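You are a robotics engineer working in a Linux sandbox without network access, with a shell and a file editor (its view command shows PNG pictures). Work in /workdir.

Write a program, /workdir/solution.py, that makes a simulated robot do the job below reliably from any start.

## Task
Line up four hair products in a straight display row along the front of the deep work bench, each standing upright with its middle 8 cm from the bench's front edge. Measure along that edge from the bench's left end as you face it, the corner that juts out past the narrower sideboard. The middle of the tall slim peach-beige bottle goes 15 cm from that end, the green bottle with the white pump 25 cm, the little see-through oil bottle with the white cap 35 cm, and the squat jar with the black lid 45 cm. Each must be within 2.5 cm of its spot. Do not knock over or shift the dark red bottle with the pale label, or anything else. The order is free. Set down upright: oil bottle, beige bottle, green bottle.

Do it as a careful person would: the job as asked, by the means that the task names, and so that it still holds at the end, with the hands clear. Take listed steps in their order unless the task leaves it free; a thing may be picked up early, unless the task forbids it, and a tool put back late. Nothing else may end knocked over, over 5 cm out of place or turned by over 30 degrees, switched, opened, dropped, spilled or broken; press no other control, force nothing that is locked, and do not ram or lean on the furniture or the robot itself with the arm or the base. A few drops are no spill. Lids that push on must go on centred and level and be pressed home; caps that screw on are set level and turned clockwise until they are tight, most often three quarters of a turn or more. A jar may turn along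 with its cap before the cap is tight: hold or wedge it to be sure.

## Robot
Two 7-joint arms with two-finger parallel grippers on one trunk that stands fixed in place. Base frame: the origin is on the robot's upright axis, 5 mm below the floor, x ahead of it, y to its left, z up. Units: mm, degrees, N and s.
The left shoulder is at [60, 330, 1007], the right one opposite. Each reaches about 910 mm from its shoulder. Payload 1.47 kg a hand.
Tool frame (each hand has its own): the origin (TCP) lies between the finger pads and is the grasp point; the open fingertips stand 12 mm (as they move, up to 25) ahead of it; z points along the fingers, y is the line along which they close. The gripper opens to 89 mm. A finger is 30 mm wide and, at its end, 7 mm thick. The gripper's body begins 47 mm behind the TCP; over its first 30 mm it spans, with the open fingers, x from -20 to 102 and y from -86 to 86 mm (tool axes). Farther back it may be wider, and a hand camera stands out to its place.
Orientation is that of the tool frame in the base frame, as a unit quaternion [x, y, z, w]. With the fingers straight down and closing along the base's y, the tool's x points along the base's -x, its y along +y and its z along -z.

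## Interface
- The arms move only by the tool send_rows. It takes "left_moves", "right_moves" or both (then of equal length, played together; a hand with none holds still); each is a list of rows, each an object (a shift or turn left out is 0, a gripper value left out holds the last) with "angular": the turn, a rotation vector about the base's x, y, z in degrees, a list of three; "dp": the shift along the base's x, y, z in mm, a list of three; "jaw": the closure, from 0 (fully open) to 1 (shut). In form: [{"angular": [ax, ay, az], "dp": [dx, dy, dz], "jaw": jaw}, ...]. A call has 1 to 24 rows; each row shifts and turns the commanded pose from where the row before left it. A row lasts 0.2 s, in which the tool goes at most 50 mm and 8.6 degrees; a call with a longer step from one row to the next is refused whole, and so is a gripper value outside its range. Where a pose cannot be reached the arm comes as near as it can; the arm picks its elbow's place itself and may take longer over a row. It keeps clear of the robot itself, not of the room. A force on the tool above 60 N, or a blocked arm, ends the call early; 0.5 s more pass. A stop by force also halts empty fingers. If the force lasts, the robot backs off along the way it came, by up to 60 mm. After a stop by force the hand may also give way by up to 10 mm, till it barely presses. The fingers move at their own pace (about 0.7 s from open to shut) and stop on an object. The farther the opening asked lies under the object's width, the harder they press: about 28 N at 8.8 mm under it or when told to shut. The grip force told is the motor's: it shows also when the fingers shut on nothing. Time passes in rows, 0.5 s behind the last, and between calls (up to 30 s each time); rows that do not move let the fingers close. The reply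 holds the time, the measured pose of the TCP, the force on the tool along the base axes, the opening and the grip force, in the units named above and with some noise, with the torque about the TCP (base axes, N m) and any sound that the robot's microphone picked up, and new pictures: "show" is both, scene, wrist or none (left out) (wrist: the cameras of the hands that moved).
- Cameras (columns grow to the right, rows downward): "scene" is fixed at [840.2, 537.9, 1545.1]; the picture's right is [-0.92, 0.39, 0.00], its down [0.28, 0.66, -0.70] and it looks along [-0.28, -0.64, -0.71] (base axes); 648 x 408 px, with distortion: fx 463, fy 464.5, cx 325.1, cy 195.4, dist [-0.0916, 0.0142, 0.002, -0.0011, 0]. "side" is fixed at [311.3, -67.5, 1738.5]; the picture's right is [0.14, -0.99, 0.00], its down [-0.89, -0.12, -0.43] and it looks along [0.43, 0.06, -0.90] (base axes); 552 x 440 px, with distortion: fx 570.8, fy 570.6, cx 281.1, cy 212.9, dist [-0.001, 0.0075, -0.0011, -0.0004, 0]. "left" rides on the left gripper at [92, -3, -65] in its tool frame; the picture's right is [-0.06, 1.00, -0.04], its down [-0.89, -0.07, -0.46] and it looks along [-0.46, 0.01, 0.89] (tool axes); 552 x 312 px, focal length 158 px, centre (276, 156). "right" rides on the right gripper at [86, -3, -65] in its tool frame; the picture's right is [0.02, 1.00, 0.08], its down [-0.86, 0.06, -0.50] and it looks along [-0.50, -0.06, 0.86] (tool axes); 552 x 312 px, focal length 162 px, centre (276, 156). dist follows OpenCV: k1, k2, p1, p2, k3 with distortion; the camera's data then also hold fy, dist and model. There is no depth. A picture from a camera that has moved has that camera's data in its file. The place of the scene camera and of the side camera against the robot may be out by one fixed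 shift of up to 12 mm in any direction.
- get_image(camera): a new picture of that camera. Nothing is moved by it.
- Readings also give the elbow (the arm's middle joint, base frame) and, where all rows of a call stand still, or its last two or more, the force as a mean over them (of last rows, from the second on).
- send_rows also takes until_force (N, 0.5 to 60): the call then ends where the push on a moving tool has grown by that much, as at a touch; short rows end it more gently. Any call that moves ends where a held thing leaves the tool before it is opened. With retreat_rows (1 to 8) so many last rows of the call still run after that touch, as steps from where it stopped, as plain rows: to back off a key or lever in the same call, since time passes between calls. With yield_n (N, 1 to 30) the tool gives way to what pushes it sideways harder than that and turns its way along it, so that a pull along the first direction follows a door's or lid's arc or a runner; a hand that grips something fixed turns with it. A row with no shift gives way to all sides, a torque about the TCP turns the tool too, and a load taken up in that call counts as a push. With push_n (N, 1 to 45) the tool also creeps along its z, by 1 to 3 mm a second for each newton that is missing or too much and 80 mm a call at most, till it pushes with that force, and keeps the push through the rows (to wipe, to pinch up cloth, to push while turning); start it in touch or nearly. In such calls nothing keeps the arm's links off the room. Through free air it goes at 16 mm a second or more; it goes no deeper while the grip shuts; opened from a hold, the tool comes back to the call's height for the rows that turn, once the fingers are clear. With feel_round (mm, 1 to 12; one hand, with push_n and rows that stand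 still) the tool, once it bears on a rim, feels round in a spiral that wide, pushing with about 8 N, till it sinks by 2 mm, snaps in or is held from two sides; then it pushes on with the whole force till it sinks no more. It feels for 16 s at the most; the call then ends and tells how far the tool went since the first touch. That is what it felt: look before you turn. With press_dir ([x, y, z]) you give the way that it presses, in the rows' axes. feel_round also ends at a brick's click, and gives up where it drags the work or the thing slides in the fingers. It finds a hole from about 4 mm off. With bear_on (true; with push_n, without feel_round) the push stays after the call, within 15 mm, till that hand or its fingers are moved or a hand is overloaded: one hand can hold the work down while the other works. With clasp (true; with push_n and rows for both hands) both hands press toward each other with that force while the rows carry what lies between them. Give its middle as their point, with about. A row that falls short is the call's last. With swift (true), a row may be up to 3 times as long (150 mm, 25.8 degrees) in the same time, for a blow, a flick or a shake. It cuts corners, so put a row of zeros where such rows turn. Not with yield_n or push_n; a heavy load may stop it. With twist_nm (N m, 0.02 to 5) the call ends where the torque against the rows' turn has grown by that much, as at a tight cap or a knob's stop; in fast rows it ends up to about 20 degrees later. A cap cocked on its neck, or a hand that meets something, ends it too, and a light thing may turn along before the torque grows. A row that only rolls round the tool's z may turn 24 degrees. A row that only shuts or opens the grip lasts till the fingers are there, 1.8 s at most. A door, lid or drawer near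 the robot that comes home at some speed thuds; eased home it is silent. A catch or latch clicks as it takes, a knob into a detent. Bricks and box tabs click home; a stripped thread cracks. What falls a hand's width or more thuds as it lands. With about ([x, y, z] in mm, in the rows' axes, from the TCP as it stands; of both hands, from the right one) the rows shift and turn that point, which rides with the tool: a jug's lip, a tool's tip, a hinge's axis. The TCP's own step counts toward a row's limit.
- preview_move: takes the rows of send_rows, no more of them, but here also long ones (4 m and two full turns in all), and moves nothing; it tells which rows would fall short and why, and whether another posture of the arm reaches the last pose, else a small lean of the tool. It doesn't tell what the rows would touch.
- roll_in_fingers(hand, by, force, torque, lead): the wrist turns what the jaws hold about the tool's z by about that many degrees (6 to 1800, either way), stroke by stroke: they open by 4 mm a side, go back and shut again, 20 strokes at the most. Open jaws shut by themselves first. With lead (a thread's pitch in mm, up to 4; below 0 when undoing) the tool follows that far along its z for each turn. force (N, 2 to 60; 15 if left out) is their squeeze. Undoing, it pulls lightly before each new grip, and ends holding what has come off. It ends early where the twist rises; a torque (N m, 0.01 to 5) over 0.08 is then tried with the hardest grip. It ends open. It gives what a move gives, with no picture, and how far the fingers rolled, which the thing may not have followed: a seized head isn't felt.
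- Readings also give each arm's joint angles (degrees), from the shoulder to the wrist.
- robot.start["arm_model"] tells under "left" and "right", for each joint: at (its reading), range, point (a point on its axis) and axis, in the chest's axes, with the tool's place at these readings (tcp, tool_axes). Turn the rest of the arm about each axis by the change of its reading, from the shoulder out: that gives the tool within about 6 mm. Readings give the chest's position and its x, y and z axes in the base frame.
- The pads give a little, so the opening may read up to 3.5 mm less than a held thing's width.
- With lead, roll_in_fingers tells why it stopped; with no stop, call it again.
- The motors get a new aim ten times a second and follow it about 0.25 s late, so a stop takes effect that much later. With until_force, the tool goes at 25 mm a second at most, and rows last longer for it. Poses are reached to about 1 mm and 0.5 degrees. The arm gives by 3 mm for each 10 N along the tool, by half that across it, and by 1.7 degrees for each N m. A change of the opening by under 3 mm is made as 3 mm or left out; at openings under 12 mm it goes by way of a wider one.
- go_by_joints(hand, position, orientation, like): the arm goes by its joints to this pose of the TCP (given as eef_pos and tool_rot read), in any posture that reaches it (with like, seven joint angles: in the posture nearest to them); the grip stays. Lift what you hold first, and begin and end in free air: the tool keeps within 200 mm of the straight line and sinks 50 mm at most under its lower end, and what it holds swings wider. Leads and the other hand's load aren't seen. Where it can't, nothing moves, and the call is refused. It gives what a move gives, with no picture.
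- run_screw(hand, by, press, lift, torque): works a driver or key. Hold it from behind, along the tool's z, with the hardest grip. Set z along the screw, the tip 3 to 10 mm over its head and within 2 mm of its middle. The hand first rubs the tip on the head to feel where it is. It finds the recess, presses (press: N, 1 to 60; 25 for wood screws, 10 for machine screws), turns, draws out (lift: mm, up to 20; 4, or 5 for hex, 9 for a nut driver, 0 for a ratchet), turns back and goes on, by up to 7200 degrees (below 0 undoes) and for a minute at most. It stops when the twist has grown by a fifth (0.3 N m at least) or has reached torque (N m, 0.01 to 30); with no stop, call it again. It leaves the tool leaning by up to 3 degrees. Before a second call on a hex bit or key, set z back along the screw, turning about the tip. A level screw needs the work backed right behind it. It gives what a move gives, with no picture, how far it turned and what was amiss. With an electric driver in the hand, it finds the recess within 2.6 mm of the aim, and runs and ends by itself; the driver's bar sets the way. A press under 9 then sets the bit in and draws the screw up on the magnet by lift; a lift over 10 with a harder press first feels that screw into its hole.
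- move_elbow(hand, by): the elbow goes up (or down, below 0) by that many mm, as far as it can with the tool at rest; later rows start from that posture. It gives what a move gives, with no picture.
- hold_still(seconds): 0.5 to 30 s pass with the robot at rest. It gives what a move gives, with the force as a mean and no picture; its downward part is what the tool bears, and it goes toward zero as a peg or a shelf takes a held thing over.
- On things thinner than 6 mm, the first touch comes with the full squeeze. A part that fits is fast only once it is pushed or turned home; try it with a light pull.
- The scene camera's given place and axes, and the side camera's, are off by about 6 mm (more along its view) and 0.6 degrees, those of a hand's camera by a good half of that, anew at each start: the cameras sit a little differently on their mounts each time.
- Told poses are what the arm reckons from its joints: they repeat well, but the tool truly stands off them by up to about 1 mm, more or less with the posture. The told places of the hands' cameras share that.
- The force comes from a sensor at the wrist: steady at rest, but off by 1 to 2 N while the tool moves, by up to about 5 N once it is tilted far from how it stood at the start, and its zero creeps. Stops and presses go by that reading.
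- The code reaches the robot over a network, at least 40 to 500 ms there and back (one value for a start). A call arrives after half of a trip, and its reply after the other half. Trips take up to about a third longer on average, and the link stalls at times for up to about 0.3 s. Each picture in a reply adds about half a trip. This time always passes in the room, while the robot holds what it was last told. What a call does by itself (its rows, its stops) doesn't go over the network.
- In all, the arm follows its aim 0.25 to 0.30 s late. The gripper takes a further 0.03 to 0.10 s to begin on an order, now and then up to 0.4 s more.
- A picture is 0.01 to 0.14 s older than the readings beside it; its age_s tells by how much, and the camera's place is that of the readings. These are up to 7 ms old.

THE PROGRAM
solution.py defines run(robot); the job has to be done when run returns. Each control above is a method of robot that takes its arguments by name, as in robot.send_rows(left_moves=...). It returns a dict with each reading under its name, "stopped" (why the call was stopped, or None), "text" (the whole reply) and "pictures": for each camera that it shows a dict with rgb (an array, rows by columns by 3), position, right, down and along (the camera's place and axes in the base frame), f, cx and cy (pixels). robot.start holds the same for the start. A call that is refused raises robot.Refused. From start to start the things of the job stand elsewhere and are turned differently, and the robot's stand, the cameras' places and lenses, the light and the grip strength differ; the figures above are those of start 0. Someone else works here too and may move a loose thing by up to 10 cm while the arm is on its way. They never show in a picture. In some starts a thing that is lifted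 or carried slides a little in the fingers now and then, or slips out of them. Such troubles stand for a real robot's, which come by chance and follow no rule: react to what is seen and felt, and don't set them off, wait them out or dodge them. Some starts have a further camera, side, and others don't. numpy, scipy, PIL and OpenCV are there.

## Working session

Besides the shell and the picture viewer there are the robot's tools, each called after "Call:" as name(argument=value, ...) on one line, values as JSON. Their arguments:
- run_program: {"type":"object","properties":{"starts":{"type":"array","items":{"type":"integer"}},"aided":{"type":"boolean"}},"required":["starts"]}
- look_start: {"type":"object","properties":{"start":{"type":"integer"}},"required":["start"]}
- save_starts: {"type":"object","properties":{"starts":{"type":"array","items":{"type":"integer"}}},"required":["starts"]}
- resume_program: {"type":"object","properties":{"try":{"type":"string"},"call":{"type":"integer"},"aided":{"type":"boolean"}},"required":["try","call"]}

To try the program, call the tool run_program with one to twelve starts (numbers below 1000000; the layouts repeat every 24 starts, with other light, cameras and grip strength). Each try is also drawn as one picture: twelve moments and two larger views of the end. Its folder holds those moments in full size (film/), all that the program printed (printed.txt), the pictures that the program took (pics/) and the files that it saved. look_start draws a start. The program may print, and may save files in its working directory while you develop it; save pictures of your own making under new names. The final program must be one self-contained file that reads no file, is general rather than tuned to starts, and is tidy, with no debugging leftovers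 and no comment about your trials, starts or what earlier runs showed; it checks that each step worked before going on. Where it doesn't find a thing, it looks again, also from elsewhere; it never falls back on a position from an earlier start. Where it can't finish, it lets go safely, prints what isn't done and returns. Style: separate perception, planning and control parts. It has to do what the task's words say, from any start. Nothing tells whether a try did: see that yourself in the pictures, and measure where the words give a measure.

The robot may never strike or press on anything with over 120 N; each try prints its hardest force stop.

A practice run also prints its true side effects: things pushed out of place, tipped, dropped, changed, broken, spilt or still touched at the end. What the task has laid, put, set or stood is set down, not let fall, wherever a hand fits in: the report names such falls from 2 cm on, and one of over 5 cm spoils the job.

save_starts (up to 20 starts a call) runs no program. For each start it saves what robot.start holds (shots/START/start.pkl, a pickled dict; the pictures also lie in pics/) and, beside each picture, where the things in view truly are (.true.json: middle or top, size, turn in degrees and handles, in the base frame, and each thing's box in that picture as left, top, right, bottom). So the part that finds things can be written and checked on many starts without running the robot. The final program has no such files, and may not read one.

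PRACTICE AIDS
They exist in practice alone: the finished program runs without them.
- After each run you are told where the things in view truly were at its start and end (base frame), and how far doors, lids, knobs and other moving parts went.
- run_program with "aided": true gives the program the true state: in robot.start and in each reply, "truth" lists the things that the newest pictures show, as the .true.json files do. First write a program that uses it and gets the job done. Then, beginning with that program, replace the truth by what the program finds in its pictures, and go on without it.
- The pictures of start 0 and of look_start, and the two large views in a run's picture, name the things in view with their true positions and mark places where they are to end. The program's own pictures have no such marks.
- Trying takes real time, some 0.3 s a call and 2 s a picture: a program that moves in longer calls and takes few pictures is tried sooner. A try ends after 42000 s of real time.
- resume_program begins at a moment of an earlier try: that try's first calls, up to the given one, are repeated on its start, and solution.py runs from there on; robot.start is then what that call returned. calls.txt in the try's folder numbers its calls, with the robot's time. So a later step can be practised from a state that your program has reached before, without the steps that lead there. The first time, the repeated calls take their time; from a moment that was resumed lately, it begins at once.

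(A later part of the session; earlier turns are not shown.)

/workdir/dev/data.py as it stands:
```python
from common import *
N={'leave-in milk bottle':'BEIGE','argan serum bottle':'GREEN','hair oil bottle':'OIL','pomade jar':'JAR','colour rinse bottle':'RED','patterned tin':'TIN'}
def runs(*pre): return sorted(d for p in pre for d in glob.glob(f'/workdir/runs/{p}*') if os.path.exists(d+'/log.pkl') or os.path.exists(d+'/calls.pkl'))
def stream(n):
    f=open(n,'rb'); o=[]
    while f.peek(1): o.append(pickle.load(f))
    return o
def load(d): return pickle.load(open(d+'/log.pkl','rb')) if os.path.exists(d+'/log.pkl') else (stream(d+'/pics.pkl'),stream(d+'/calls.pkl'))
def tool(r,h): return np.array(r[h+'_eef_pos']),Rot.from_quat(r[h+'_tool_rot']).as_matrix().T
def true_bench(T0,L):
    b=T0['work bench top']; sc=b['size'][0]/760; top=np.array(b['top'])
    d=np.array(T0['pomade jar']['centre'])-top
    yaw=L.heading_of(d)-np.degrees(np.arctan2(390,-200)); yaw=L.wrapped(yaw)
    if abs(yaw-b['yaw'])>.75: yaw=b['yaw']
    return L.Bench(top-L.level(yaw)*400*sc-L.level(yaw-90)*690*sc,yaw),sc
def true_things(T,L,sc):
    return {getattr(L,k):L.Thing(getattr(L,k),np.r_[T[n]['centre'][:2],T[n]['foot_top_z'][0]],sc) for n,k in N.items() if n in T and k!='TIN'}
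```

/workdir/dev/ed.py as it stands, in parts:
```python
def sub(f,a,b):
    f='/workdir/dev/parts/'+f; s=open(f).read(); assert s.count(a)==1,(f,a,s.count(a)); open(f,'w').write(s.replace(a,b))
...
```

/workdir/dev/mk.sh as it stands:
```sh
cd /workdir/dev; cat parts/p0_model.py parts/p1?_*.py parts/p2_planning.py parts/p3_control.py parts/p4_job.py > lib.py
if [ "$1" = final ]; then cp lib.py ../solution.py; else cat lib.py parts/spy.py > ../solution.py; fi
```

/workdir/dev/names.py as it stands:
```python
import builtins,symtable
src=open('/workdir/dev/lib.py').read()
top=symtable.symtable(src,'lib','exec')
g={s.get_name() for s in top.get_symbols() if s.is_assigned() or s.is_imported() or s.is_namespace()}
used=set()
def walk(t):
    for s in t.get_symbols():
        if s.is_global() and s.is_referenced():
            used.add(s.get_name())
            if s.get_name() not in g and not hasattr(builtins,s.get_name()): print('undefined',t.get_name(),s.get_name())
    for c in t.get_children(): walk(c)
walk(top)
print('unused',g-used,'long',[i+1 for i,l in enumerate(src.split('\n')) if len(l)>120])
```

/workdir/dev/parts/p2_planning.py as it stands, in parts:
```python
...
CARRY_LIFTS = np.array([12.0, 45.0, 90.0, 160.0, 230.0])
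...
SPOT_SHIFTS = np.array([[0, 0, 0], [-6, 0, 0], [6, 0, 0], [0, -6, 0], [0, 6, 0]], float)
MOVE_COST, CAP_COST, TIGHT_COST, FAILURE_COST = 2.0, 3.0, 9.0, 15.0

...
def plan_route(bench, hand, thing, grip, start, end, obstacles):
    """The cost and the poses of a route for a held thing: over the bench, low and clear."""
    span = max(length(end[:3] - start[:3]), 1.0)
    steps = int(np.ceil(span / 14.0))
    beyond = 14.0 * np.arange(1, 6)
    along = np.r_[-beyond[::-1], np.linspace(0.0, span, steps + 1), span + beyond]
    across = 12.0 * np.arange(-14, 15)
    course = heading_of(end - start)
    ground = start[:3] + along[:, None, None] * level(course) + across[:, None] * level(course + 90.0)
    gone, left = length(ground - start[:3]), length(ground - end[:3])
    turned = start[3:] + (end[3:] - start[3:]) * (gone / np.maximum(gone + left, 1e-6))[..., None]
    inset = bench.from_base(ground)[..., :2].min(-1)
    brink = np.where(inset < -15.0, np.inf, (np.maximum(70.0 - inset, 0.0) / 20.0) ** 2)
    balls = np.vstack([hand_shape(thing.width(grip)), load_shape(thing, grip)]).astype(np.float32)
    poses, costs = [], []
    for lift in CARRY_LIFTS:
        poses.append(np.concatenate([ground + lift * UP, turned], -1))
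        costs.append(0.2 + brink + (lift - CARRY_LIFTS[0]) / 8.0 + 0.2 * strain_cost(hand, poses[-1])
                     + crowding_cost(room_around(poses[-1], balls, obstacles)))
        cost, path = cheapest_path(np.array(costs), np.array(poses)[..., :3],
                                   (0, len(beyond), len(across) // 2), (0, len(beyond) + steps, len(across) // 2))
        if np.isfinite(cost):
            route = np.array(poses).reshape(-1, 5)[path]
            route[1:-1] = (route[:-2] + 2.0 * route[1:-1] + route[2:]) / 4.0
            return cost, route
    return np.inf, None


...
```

```bash
cd /workdir && sed -n 860,1320p dev/lib.py
```

```text
def plan_cost(moves):
    return sum(move.cost + MOVE_COST for move in moves) if moves else np.inf


class Planner:
    """Plans for one state of the bench, shunning the (kind, hand, grip) that have failed."""

    def __init__(self, scene, failed):
        self.bench, self.things, self.clutter = scene.bench, list(scene.things.values()), scene.clutter
        self.failed = failed
        self.pick_access = cache(lambda thing, grip: Access(self.bench, thing, grip, PICK_PLAY))
        self.place_access = cache(lambda thing, grip: Access(self.bench, thing, grip, RELEASE_PLAY, SPOT_SHIFTS))
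        self.options = cache(self._options)
        self.best_move = cache(self._best_move)

    def _options(self, thing, placed, others):
        """For each hand and grip the best ways in and out, as moves without a route; cheapest first."""
        in_row = length(placed.foot - self.bench.spot(placed.kind)) < 1.0
        obstacles, options = [*others, self.clutter], []
        for hand, grip in itertools.product(SHOULDERS, thing.kind.grips):
            pick = self.pick_access(thing, grip)
            place = (self.place_access if in_row else self.pick_access)(placed, grip)
            turn = pick.ways[:, 0, 3, None] - place.ways[:, 0, 3]
            costs = pick.costs(hand, obstacles)[:, None] + place.costs(hand, obstacles) + (turn / 90.0) ** 2
            if np.isfinite(costs).any():
                way_in, way_out = np.unravel_index(costs.argmin(), costs.shape)
                cost = costs.min() + FAILURE_COST * self.failed.count((thing.kind, hand, grip))
                options.append(Move(cost, thing, hand, grip, pick.ways[way_in], None, place.ways[way_out, ::-1]))
        return sorted(options, key=lambda move: move.cost)

    def _best_move(self, thing, placed, others):
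        best = None
        for move in self.options(thing, placed, others):
            if best and move.cost + 2.0 > best.cost:
                break
            cost, route = plan_route(self.bench, move.hand, thing, move.grip, move.way_in[-1],
                                     move.way_out[0], [*others, self.clutter])
            move = move._replace(cost=move.cost + cost, route=route)
            if move.cost < (best.cost if best else np.inf):
                best = move
        return best

    def _stages(self, order):
        """For each (thing, thing as placed) of an order, also the things that then stand around."""
        standing = set(self.things)
        for thing, placed in order:
            standing.remove(thing)
            yield thing, placed, frozenset(standing)
            standing.add(placed)

    def _least_cost(self, order):
        cost = 0.0
        for stage in self._stages(order):
            if not self.options(*stage):
                return np.inf
            cost += self.options(*stage)[0].cost + MOVE_COST
        return cost

    def _best_plan(self, orders, plan=None):
        """The moves of the best of these orders, unless the given plan is better."""
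        for order in sorted(orders, key=self._least_cost):
            if self._least_cost(order) + len(order) >= plan_cost(plan):
                break
            moves = list(itertools.takewhile(bool, itertools.starmap(self.best_move, self._stages(order))))
            if len(moves) == len(order) and plan_cost(moves) < plan_cost(plan):
                plan = moves
        return plan

    def _parking_places(self, thing):
        """A few roomy places for a thing that is in the way, off the row."""
        feet = self.bench.to_base(combinations(np.arange(60, 680, 20), np.arange(60, 240, 20), [0]))
        taken = [other for other in self.things if other is not thing] + [self.clutter]
        taken += [Thing(kind, self.bench.spot(kind)) for kind in PRODUCTS]
        room = np.min([other.distance(feet + 20.0 * UP) for other in taken], 0) - thing.kind.radius
        merit = np.minimum(room, 70.0) - length(feet - thing.foot) / 20.0
        for _ in range(4):
            foot = feet[merit.argmax()]
            merit[length(feet - foot) < 90.0] = -np.inf
            yield replace(thing, foot=foot)

    def _orders_with_parking(self, jobs):
        for thing, placed in jobs:
            others = [job for job in jobs if job[0] is not thing]
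            for parked in self._parking_places(thing):
                aside, onward = (thing, parked), (parked, placed)
                yield from (order for order in itertools.permutations([aside, onward, *others])
                            if order.index(aside) < order.index(onward))

    def next_move(self, misplaced):
        """The next move toward the row: straight to a spot, or out of the way if that makes more room."""
        jobs = [(thing, replace(thing, foot=self.bench.spot(thing.kind))) for thing in misplaced]
        plan = self._best_plan(itertools.permutations(jobs))
        if not plan or max(move.cost for move in plan) > TIGHT_COST:
            plan = self._best_plan(self._orders_with_parking(jobs), plan)
        plan = plan or self._best_plan([job] for job in jobs)
        return plan and plan[0]


def viewing_pose(bench, eye):
    """The hand and the pose that bring a hand camera near this point (bench frame), looking down."""
    eye = bench.to_base(eye)
    hand = min(SHOULDERS, key=lambda each: length(eye - SHOULDERS[each]))
    outward = flat(eye - SHOULDERS[hand])
    reach = np.clip(length(outward), 360.0, 840.0)
    pose = np.r_[eye + unit(outward) * reach - outward, (heading_of(outward) + bench.heading) / 2.0,
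                 np.interp(reach, [400.0, 500.0, 750.0, 840.0], [55.0, 48.0, 48.0, 35.0])]
    pose[:3] -= CAMERA_MOUNT @ tool_axes(pose)
    return hand, raised(bench, pose)


# ===================================================================================== control

FAST, STEADY, SLOW, GENTLE, CREEP = 40.0, 18.0, 10.0, 5.0, 1.5  # mm in a row
MOST_ROWS = 24
TOUCH, BUMP = 4.0, 8.0  # N
EASY_POSTURE = [10.0, 0.0, 105.0, 0.0, 30.0, 0.0]  # the joints after the first, with the elbow up


def orientation(pose):
    return Rotation.from_matrix(tool_axes(pose).T)


def in_steps(start, poses, shift, swing):
    """These poses with others put between them, at most this shift and swing apart."""
    steps = []
    for pose in poses:
        count = max(length((pose - start)[:3]) / shift, length((pose - start)[3:]) / swing, 1.0)
        steps.extend(np.linspace(start, pose, int(np.ceil(count)) + 1)[1:])
        start = pose
    return steps


class Arms:
    """Moves the hands and keeps the newest readings."""

    def __init__(self, robot):
        self.robot, self.readings = robot, robot.start

    def pose(self, hand):
        tcp, (x, y, z) = tool_frame(self.readings, hand)
        return np.r_[tcp, wrapped(heading_of(y) + 90.0), np.degrees(np.arctan2(-z[2], x[2]))]

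    def is_at(self, hand, pose):
        miss = self.pose(hand) - pose
        return length(miss[:3]) < 5.0 and length(wrapped(miss[3:])) < 3.0

    def gap(self, hand):
        return float(self.readings[f"{hand}_finger_gap"])

    def load(self, hand):
        """The downward force on the hand at rest."""
        self.readings = self.robot.hold_still(seconds=1.0)
        return -float(self.readings[f"{hand}_force"][2])

    def rows_through(self, hand, poses):
        position, axes = tool_frame(self.readings, hand)
        turn, rows = Rotation.from_matrix(axes.T), []
        for pose in poses:
            rows.append({"dp": (pose[:3] - position).tolist(),
                         "angular": (orientation(pose) * turn.inv()).as_rotvec(degrees=True).tolist()})
            position, turn = pose[:3], orientation(pose)
        return rows

    def send(self, hand, rows, **guard):
        """Plays the rows; returns why they were stopped, or None."""
        self.readings = self.robot.send_rows(**{f"{hand}_moves": rows}, **guard)
        return self.readings["stopped"]

    def try_to_go(self, hand, poses, pace, **guard):
        """Goes through the poses on straight lines; returns why the hand did not arrive, or None."""
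        steps = in_steps(self.pose(hand), poses, pace, min(7.5, pace / 3.0))
        for part in np.array_split(steps, len(steps) // (MOST_ROWS - 1) + 1):
            stopped = self.send(hand, self.rows_through(hand, part) + [{}], **guard)
            if stopped or not self.is_at(hand, part[-1]):
                return stopped or "it came to rest beside its aim"
        return None

    def go(self, hand, poses, pace, **guard):
        hindrance = self.try_to_go(hand, poses, pace, **guard)
        if hindrance:
            raise Trouble(f"the {hand} hand did not arrive ({hindrance})")

    def at_height(self, hand, height):
        """The hand's pose, moved up or down to this height."""
        pose = self.pose(hand)
        return np.r_[pose[:2], height, pose[3:]]

    def swing_to(self, hand, pose):
        """Goes through free air by the joints, so that the arm arrives in an easy posture."""
        wrist = pose[:3] - WRIST_LENGTH * tool_axes(pose)[2] - SHOULDERS[hand]
        first_joint = float(heading_of(wrist) * self.robot.start["arm_model"][hand]["axis"][0][2])
        try:
            self.readings = self.robot.go_by_joints(hand=hand, position=pose[:3].tolist(),
                                                    orientation=orientation(pose).as_quat().tolist(),
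                                                    like=[first_joint, *EASY_POSTURE])
        except self.robot.Refused:
            self.go(hand, [pose], FAST)
        if not self.is_at(hand, pose):
            raise Trouble(f"the {hand} hand did not arrive ({self.readings['stopped']})")

    def can_follow(self, hand, poses):
        rows = self.rows_through(hand, poses)[:MOST_ROWS]
        return "fall short" not in self.robot.preview_move(**{f"{hand}_moves": rows})["text"]

    def lower(self, hand, height):
        """Creeps down toward this height, till what the hand holds touches the bench."""
        here = self.pose(hand)
        drop = np.clip(here[2] - height, CREEP, CREEP * (MOST_ROWS - 1))
        steps = in_steps(here, [here - [0.0, 0.0, drop, 0.0, 0.0]], CREEP, 1.0)
        return self.send(hand, self.rows_through(hand, steps), until_force=TOUCH)

    def set_gap(self, hand, gap, steps=1):
        gaps = np.linspace(self.gap(hand), gap, steps + 1)[1:]
        self.send(hand, [{"jaw": float(np.clip(1.0 - each / FULL_GAP, 0.0, 1.0))} for each in gaps])

    def unfold(self, hand):
        """Raises a hand from its start pose, rolls its camera outward and goes to rest."""
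        rise = max(REST[hand][2] - 40.0 - self.pose(hand)[2], 0.0)
        count = int(rise / FAST) + 1
        self.send(hand, [{"dp": [0.0, 0.0, float(rise / count)], "jaw": 0.0}] * count)
        roll = np.mean(self.readings[f"{hand} joints allow a turn about the tool's z of"])
        self.send(hand, [{"angular": (tool_frame(self.readings, hand)[1][2] * roll / 10.0).tolist()}] * 10)
        self.swing_to(hand, REST[hand])


# ========================================================================================= job

SURVEYS = (((30, 60, 430), (240, 120, 430), (460, 40, 430), (660, 110, 430), (870, 60, 430)),
           ((60, 150, 470), (170, 30, 440), (370, 170, 450), (560, 120, 470), (780, 30, 440)),
           ((-40, -40, 450), (130, 210, 440), (330, -70, 440), (520, 180, 440), (740, -70, 440)))
LEG_POSES = 7        # a carried thing is checked after so many poses of its route
TOLERANCE = 12.0     # a thing that is seen farther from its spot is moved
MOST_ROUNDS = 14
MOST_HALTS = 10


class Disturbed(Trouble):
    """A thing is no longer where it was seen."""


class Job:
    def __init__(self, robot):
        self.robot, self.arms, self.cameras = robot, Arms(robot), Cameras(robot)
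        self.scene = None
        self.holding = None  # the move whose thing is between the fingers
        self.empty_load = 0.0
        self.failed = []

    # Getting about and looking

    def look(self, camera):
        return self.cameras.look(camera, self.arms.readings)

    def travel(self, hand, pose):
        if not self.arms.is_at(hand, pose):
            start, end = (drawn_back(self.scene.bench, each) for each in (self.arms.pose(hand), pose))
            if not self.arms.is_at(hand, start):
                self.arms.go(hand, [start], FAST)
            self.arms.swing_to(hand, end)
            if not self.arms.is_at(hand, pose):
                self.arms.go(hand, [pose], FAST)

    def rest(self, but=None):
        for hand in REST:
            if hand != but:
                self.travel(hand, REST[hand])

    def get_bearings(self):
        views = [self.cameras.view(name, picture, self.robot.start)
                 for name, picture in self.robot.start["pictures"].items()]
        for hand in REST:
            self.arms.unfold(hand)
        self.scene = Scene(find_bench(views + [self.look(hand) for hand in REST]))

    def survey(self):
        """Looks over the bench from above, and again from elsewhere while anything is missing."""
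        close = []
        for eyes in SURVEYS:
            for eye in eyes:
                hand, pose = viewing_pose(self.scene.bench, eye)
                self.rest(but=hand)
                self.travel(hand, pose)
                close.append(self.look(hand))
            self.rest()
            if self.scene.survey(close, [self.look(hand) for hand in REST]):
                return
        if not self.scene.measured:
            raise Trouble("the bench and the bottles on it were not found")

    def expect_no_change(self, view, skip=None):
        moved = self.scene.recheck(view, skip)
        if moved:
            raise Disturbed(f"the {moved[0].name} is not where it was")

    # Moving one thing

    def approach(self, move):
        """Brings the open fingers round the thing, looking at each stop; returns the last correction."""
        hand, kind, (overhead, near, hold) = move.hand, move.thing.kind, move.way_in
        self.rest(but=hand)
        self.arms.set_gap(hand, gap_around(move.thing, move.grip, PICK_PLAY))
        self.travel(hand, overhead)
        self.expect_no_change(self.look(hand))
        if not self.arms.can_follow(hand, [near, hold, *move.route[::len(move.route) // 16 + 1], *move.way_out]):
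            raise Trouble(f"the {hand} arm cannot move the {kind.name} that way")
        self.arms.go(hand, [near], STEADY)
        view = self.look(hand)
        self.expect_no_change(view)
        shift = np.r_[self.scene.pinpoint(view, kind).foot - move.thing.foot, 0.0, 0.0]
        self.arms.go(hand, [near + shift, hold + shift], GENTLE, until_force=BUMP)
        view = self.look(hand)
        self.expect_no_change(view, skip=kind)
        if self.scene.lacks_close_up(view, kind):
            raise Disturbed(f"the {kind.name} is not between the fingers")
        return shift

    def take(self, move):
        """Grips the thing and lifts it off the bench."""
        hand = move.hand
        self.empty_load, self.holding = self.arms.load(hand), move
        self.arms.set_gap(hand, move.thing.width(move.grip) - 12.0, steps=4)
        self.expect_grip(move)
        self.arms.try_to_go(hand, [self.arms.at_height(hand, move.height + CARRY_LIFTS[0])], GENTLE)

    def has_grip(self, move):
        return abs(self.arms.gap(move.hand) + 1.5 - move.thing.width(move.grip)) < 7.0

    def expect_grip(self, move):
        if not self.has_grip(move):
            raise Trouble(f"the fingers have no proper hold of the {move.thing.kind.name}")

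    def has_slid(self, hand):
        """Whether the held thing has slid down onto the bench: its weight is missing, and it touches too early."""
        if self.arms.load(hand) - self.empty_load > 1.2:
            return False
        here = self.arms.pose(hand)
        if self.arms.lower(hand, here[2] - 7.5):
            return True
        self.arms.try_to_go(hand, [here], GENTLE)
        return False

    def carry(self, move, route):
        """Takes the thing slowly along its route, with a new grip whenever it has slid."""
        hand, kind, hindrance = move.hand, move.thing.kind, None
        self.take(move)
        for _ in range(len(route) // LEG_POSES + MOST_HALTS):
            if not self.has_grip(move):
                raise Disturbed(f"the {kind.name} has slipped out of the fingers")
            if self.has_slid(hand):
                print(f"The {kind.name} has slid in the fingers; taking it anew.")
                self.set_down()
                self.arms.go(hand, [self.arms.at_height(hand, move.height)], GENTLE, until_force=BUMP)
                self.take(move)
                hindrance = None
                continue
            if hindrance:
                raise Trouble(f"the {kind.name} was held up on its way ({hindrance})")
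            leg = route[:LEG_POSES]
            hindrance = self.arms.try_to_go(hand, leg, STEADY, until_force=TOUCH)
            self.scene.things[kind] = as_held(move, self.arms.pose(hand))
            self.expect_no_change(self.look(hand), skip=kind)
            route = route[length(leg - self.arms.pose(hand)).argmin() if hindrance else len(leg):]
            if not len(route):
                return
        raise Trouble(f"the {kind.name} keeps sliding in the fingers")

    def set_down(self):
        """Lowers the held thing onto the bench where it is and opens the fingers."""
        move, hand = self.holding, self.holding.hand
        if self.has_grip(move):
            if self.arms.pose(hand)[2] > move.height + 28.0:
                self.arms.try_to_go(hand, [self.arms.at_height(hand, move.height + 28.0)], GENTLE, until_force=TOUCH)
            self.arms.lower(hand, move.height - 5.0)
            self.scene.things[move.thing.kind] = as_held(move, self.arms.at_height(hand, move.height))
        gap = gap_around(move.thing, move.grip, RELEASE_PLAY)
        self.arms.set_gap(hand, gap, steps=3)
        if self.arms.gap(hand) < gap - 5.0:
            self.arms.set_gap(hand, gap)
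        self.holding = None

    def make(self, move):
        shift = self.approach(move)
        self.carry(move, move.route + np.linspace(shift, 0.0, len(move.route)))
        self.set_down()
        self.arms.go(move.hand, move.way_out[1:2], SLOW)
        view = self.look(move.hand)
        self.expect_no_change(view)
        self.scene.pinpoint(view, move.thing.kind)
        self.arms.go(move.hand, move.way_out[2:], STEADY)

    def back_off(self):
        """Sets down what is held and brings the hands up from between the things."""
        if self.holding:
            self.set_down()
        for hand in REST:
            pose, scene = self.arms.pose(hand), self.scene
            if raised(scene.bench, pose)[2] > pose[2] + 30.0:
                obstacles = [*scene.things.values(), scene.clutter]
                self.arms.go(hand, way_back(scene.bench, pose, self.arms.gap(hand), obstacles), SLOW)

    # The whole job

    def build_row(self):
        """Surveys the bench and moves what is out of place; True if there was nothing to move."""
        self.back_off()
        self.survey()
        if not self.scene.misplaced(TOLERANCE):
            return True
        for _ in range(2 * len(PRODUCTS)):
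            misplaced = self.scene.misplaced(TOLERANCE)
            if not misplaced:
                break
            move = Planner(self.scene, self.failed).next_move(misplaced)
            if not move:
                raise Trouble("there is no room to move what is still out of place")
            try:
                self.make(move)
            except Trouble as trouble:
                if not isinstance(trouble, Disturbed):
                    self.failed.append((move.thing.kind, move.hand, move.grip))
                raise
        return False

    def work(self):
        self.get_bearings()
        for _ in range(MOST_ROUNDS):
            try:
                if self.build_row():
                    return
            except (Trouble, self.robot.Refused) as trouble:
                print(f"Looking again: {trouble}.")
        self.back_off()
        self.rest()

    def report(self):
        for kind in PRODUCTS:
            thing = self.scene and self.scene.things.get(kind)
            if not thing:
                print(f"Not done: the {kind.name} was not found standing on the bench.")
                continue
            off = length(thing.foot - self.scene.bench.spot(kind))
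            print(f"{'Done' if off <= TOLERANCE else 'Not done'}: the {kind.name} stands {off:.0f} mm from its spot.")


def run(robot):
    job = Job(robot)
    try:
        job.work()
    except (Trouble, robot.Refused) as trouble:
        print(f"Stopping: {trouble}.")
    job.report()
```

```bash
cd /workdir && cat dev/t18.py; cat dev/ev.py; cat dev/parts/spy.py; cat dev/ed.py; ls; ls runs 2>/dev/null | tail -20
```

```text
from data import *
import sys
for d in runs(*sys.argv[1:]):
    P,C=load(d); last={}
    for i,c in enumerate(C):
        for n,t in c[4].items():
            if 'centre' not in t or any(w in n for w in (' cap','pump',' lid','hair roller','clip')): continue
            p=np.array(t['centre'])
            if n in last and np.linalg.norm(p-last[n])>3:
                near=min(np.linalg.norm((np.array(cc[3][h+'_eef_pos'])-p)[:2]) for h in('left','right') for cc in C[max(i-30,0):i+1] if cc[3][h+'_gripper_force']>5 or cc is c)
                if near>25: print(d[-14:],i,c[0],n,last[n],p,round(near))
            last[n]=p
# final errors and unexplained movements
import sys
from data import *
import lib as L
for d in runs(*sys.argv[1:]):
    pics,calls=load(d); T0={}
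    for c in calls:
        for k,v in c[4].items(): T0.setdefault(k,v)
    if not T0: continue
    b,sc=true_bench(T0,L); T=calls[-1][4]; s=f'{d[14:]} L{int(d.split("start")[1])%24} sc{sc:.3f}'
    for n,k in N.items():
        if n not in T: continue
        p=b.from_base(np.array(T[n]['centre']))[:2]
        if k in('RED','TIN'):
            e=np.linalg.norm(p-b.from_base(np.array(T0[n]['centre']))[:2])
            if e>.5: s+=f' {k} MOVED {e:.0f}'
        else: s+=f' {k[0]}{(p-[getattr(L,k).spot,80]).round().astype(int)}'+(' TILT' if T[n]['tilt']>2 else '')
    print(s)
    last={}
    for i,c in enumerate(calls):
        for n,k in N.items():
            if n not in c[4]: continue
            p=b.from_base(np.array(c[4][n]['centre'])); mine=k!='TIN' and getattr(L,k).name in c[0] and c[0].split()[0] in('held','left')
            if n in last and np.abs(p-last[n][0]).max()>2 and not mine: print('    ',i,c[0],k,last[n][0],'->',p)
            if c[4][n]['tilt']>2 and c[4][n]['tilt']!=last[n][1]: print('    ',i,c[0],k,'tilt',c[4][n]['tilt'])
            last[n]=p,c[4][n]['tilt']


import pickle,time
class Stream:
    def __init__(s,n): s.f=open(n,'wb'); s.n=0
    def append(s,x): pickle.dump(x,s.f); s.f.flush(); s.n+=1
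    def __len__(s): return s.n
class Spy:
    def __init__(s,robot):
        s.r=robot; s.start=robot.start; s.Refused=robot.Refused; s.T={}; s.pics=Stream('pics.pkl'); s.calls=Stream('calls.pkl'); s.tags=['start']; s.last=None; s.notes=[]; s.rec('start',robot.start)
    def rec(s,name,r):
        for t in r.get('truth',[]): s.T[t['name']]=t
        if 'left_eef_pos' in r: s.last={k:v for k,v in r.items() if k not in('pictures','truth')}
        s.calls.append((s.tags[0],name,r['stopped'],s.last,dict(s.T),r['text'] if name=='preview_move' else ''))
        for c,p in r['pictures'].items(): s.pics.append((s.tags[0],c,s.last,p,dict(s.T)))
        if r['pictures'] and len(s.tags)>1: s.tags.pop(0)
    def __getattr__(s,n):
        def f(**kw):
            try: r=getattr(s.r,n)(**kw)
            except s.Refused as e: print('REFUSED',n,s.tags[0],str(e)[:80]); raise
            s.rec(n,r); return r
        return f
def _tag(name,tags):
    f=getattr(Job,name)
    def g(self,*a):
        self.robot.tags=[t+(' '+a[0].thing.kind.name if a else '') for t in tags]
        try: return f(self,*a)
        finally:
            sc=self.scene
            if sc: self.robot.notes.append((name,len(self.robot.calls),sc.bench.corner,sc.bench.heading,sc.scale,{k.name:t.foot for k,t in sc.things.items()}))
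            if name=='carry': self.robot.tags=['left '+a[0].thing.kind.name]
    setattr(Job,name,g)
_tag('get_bearings',['rest']); _tag('survey',['survey']*5+['end']*2+['again']); _tag('approach',['over','near','at']); _tag('carry',['held'])
_make=Job.make
def make(self,m):
    y=self.scene.bench.heading
    print(f"{m.thing.kind.name[:3]} {m.hand[0]}{m.grip.pitch}{'c'*m.grip.by_cap} {m.way_in[0,3]-y:.0f}>{m.way_out[0,3]-y:.0f} c{m.cost:.0f}"+(f" LIFT" if m.route[:,2].max()-m.way_in[2,2]>20 else ''),end='; ')
    return _make(self,m)
Job.make=make
CORRUPT=False
if CORRUPT:
    _sv=Job.survey
    def sv(self):
        _sv(self); self.n=getattr(self,'n',0)+1; sc=self.scene
        rng=np.random.default_rng(int(abs(sc.bench.corner[0])*100)+self.n)
        if self.n<=2:
            cand=sc.misplaced(TOLERANCE)+[sc.things[RED]]; t=cand[rng.integers(len(cand))]
            for _ in range(99):
                f=t.foot+rng.uniform(20,100)*level(rng.uniform(0,360))
                obs=sc.others(t.kind)+[sc.clutter]+[Thing(k,sc.bench.spot(k)) for k in PRODUCTS if t.kind is RED]
                if sc.bench.from_base(f)[:2].min()>30 and min(o.distance((f+10*UP)[None])[0] for o in obs)>t.kind.radius+25: break
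            print(f'[shift {t.kind.name} {length(f-t.foot):.0f}]',end=' '); sc.things[t.kind]=replace(t,foot=f)
    Job.survey=sv
def report(self): print('errs',[round(float(length(t.foot-self.scene.bench.spot(k)))) for k,t in self.scene.things.items() if k.spot],end=' ')
Job.report=report
_run=run
def run(robot):
    spy=Spy(robot); t0=time.time()
    try: _run(spy)
    finally: import resource; pickle.dump(spy.notes,open('notes.pkl','wb')); print(f'{time.time()-t0:.0f}s {resource.getrusage(0).ru_maxrss//1024}MB')
def sub(f,a,b):
    f='/workdir/dev/parts/'+f; s=open(f).read(); assert s.count(a)==1,(f,a,s.count(a)); open(f,'w').write(s.replace(a,b))
def between(f,a,b,new):
    f='/workdir/dev/parts/'+f; s=open(f).read(); i=s.index(a); j=s.index(b,i) if b else len(s); open(f,'w').write(s[:i]+new+s[j:])
dev
pics
runs
shots
solution.py
start0
015_start1216
015_start1218
016_start1201
016_start1203
016_start1204
016_start1206
016_start1207
016_start1208
016_start1215
016_start1217
016_start1219
016_start1220
016_start1221
016_start1222
017_start2400
017_start2403
017_start2407
017_start2410
017_start2412
017_start2418
```

```bash
cd /workdir/dev && python - <<'E'
from ed import *
sub('p2_planning.py',"MOVE_COST, CAP_COST, TIGHT_COST, FAILURE_COST = 2.0, 3.0, 9.0, 15.0","MOVE_COST, CAP_COST, LIFT_COST, TIGHT_COST, FAILURE_COST = 2.0, 3.0, 5.0, 9.0, 15.0")
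sub('p2_planning.py',"            return cost, route\n","            return cost + LIFT_COST * (lift > CARRY_LIFTS[0]), route\n")
E
cd /workdir && sh dev/mk.sh final && python dev/names.py; tail -5 solution.py; grep -n "Spy\|pickle\|open(" solution.py; cat runs/017_start2400/printed.txt | head; ls runs/017_start2400
```

```text
unused {'run'} long []
    try:
        job.work()
    except (Trouble, robot.Refused) as trouble:
        print(f"Stopping: {trouble}.")
    job.report()
[shift oil bottle 21] bei l30 -24>18 c2; Looking again: the oil bottle is not where it was.
[shift jar 36] bei l30 -24>18 c2; Looking again: the jar is not where it was.
bei l20 -24>18 c2; jar r35 24>18 c0; oil r58c 36>24 c16 LIFT; oil r58 18>0 c1; gre l30 -6>-18 c1; bei l30 -30>-12 c1; errs [3, 2, 3, 3] 619s 264MB
calls.pkl
calls.txt
film
film.png
notes.pkl
pics
pics.pkl
printed.txt
solution.py
```

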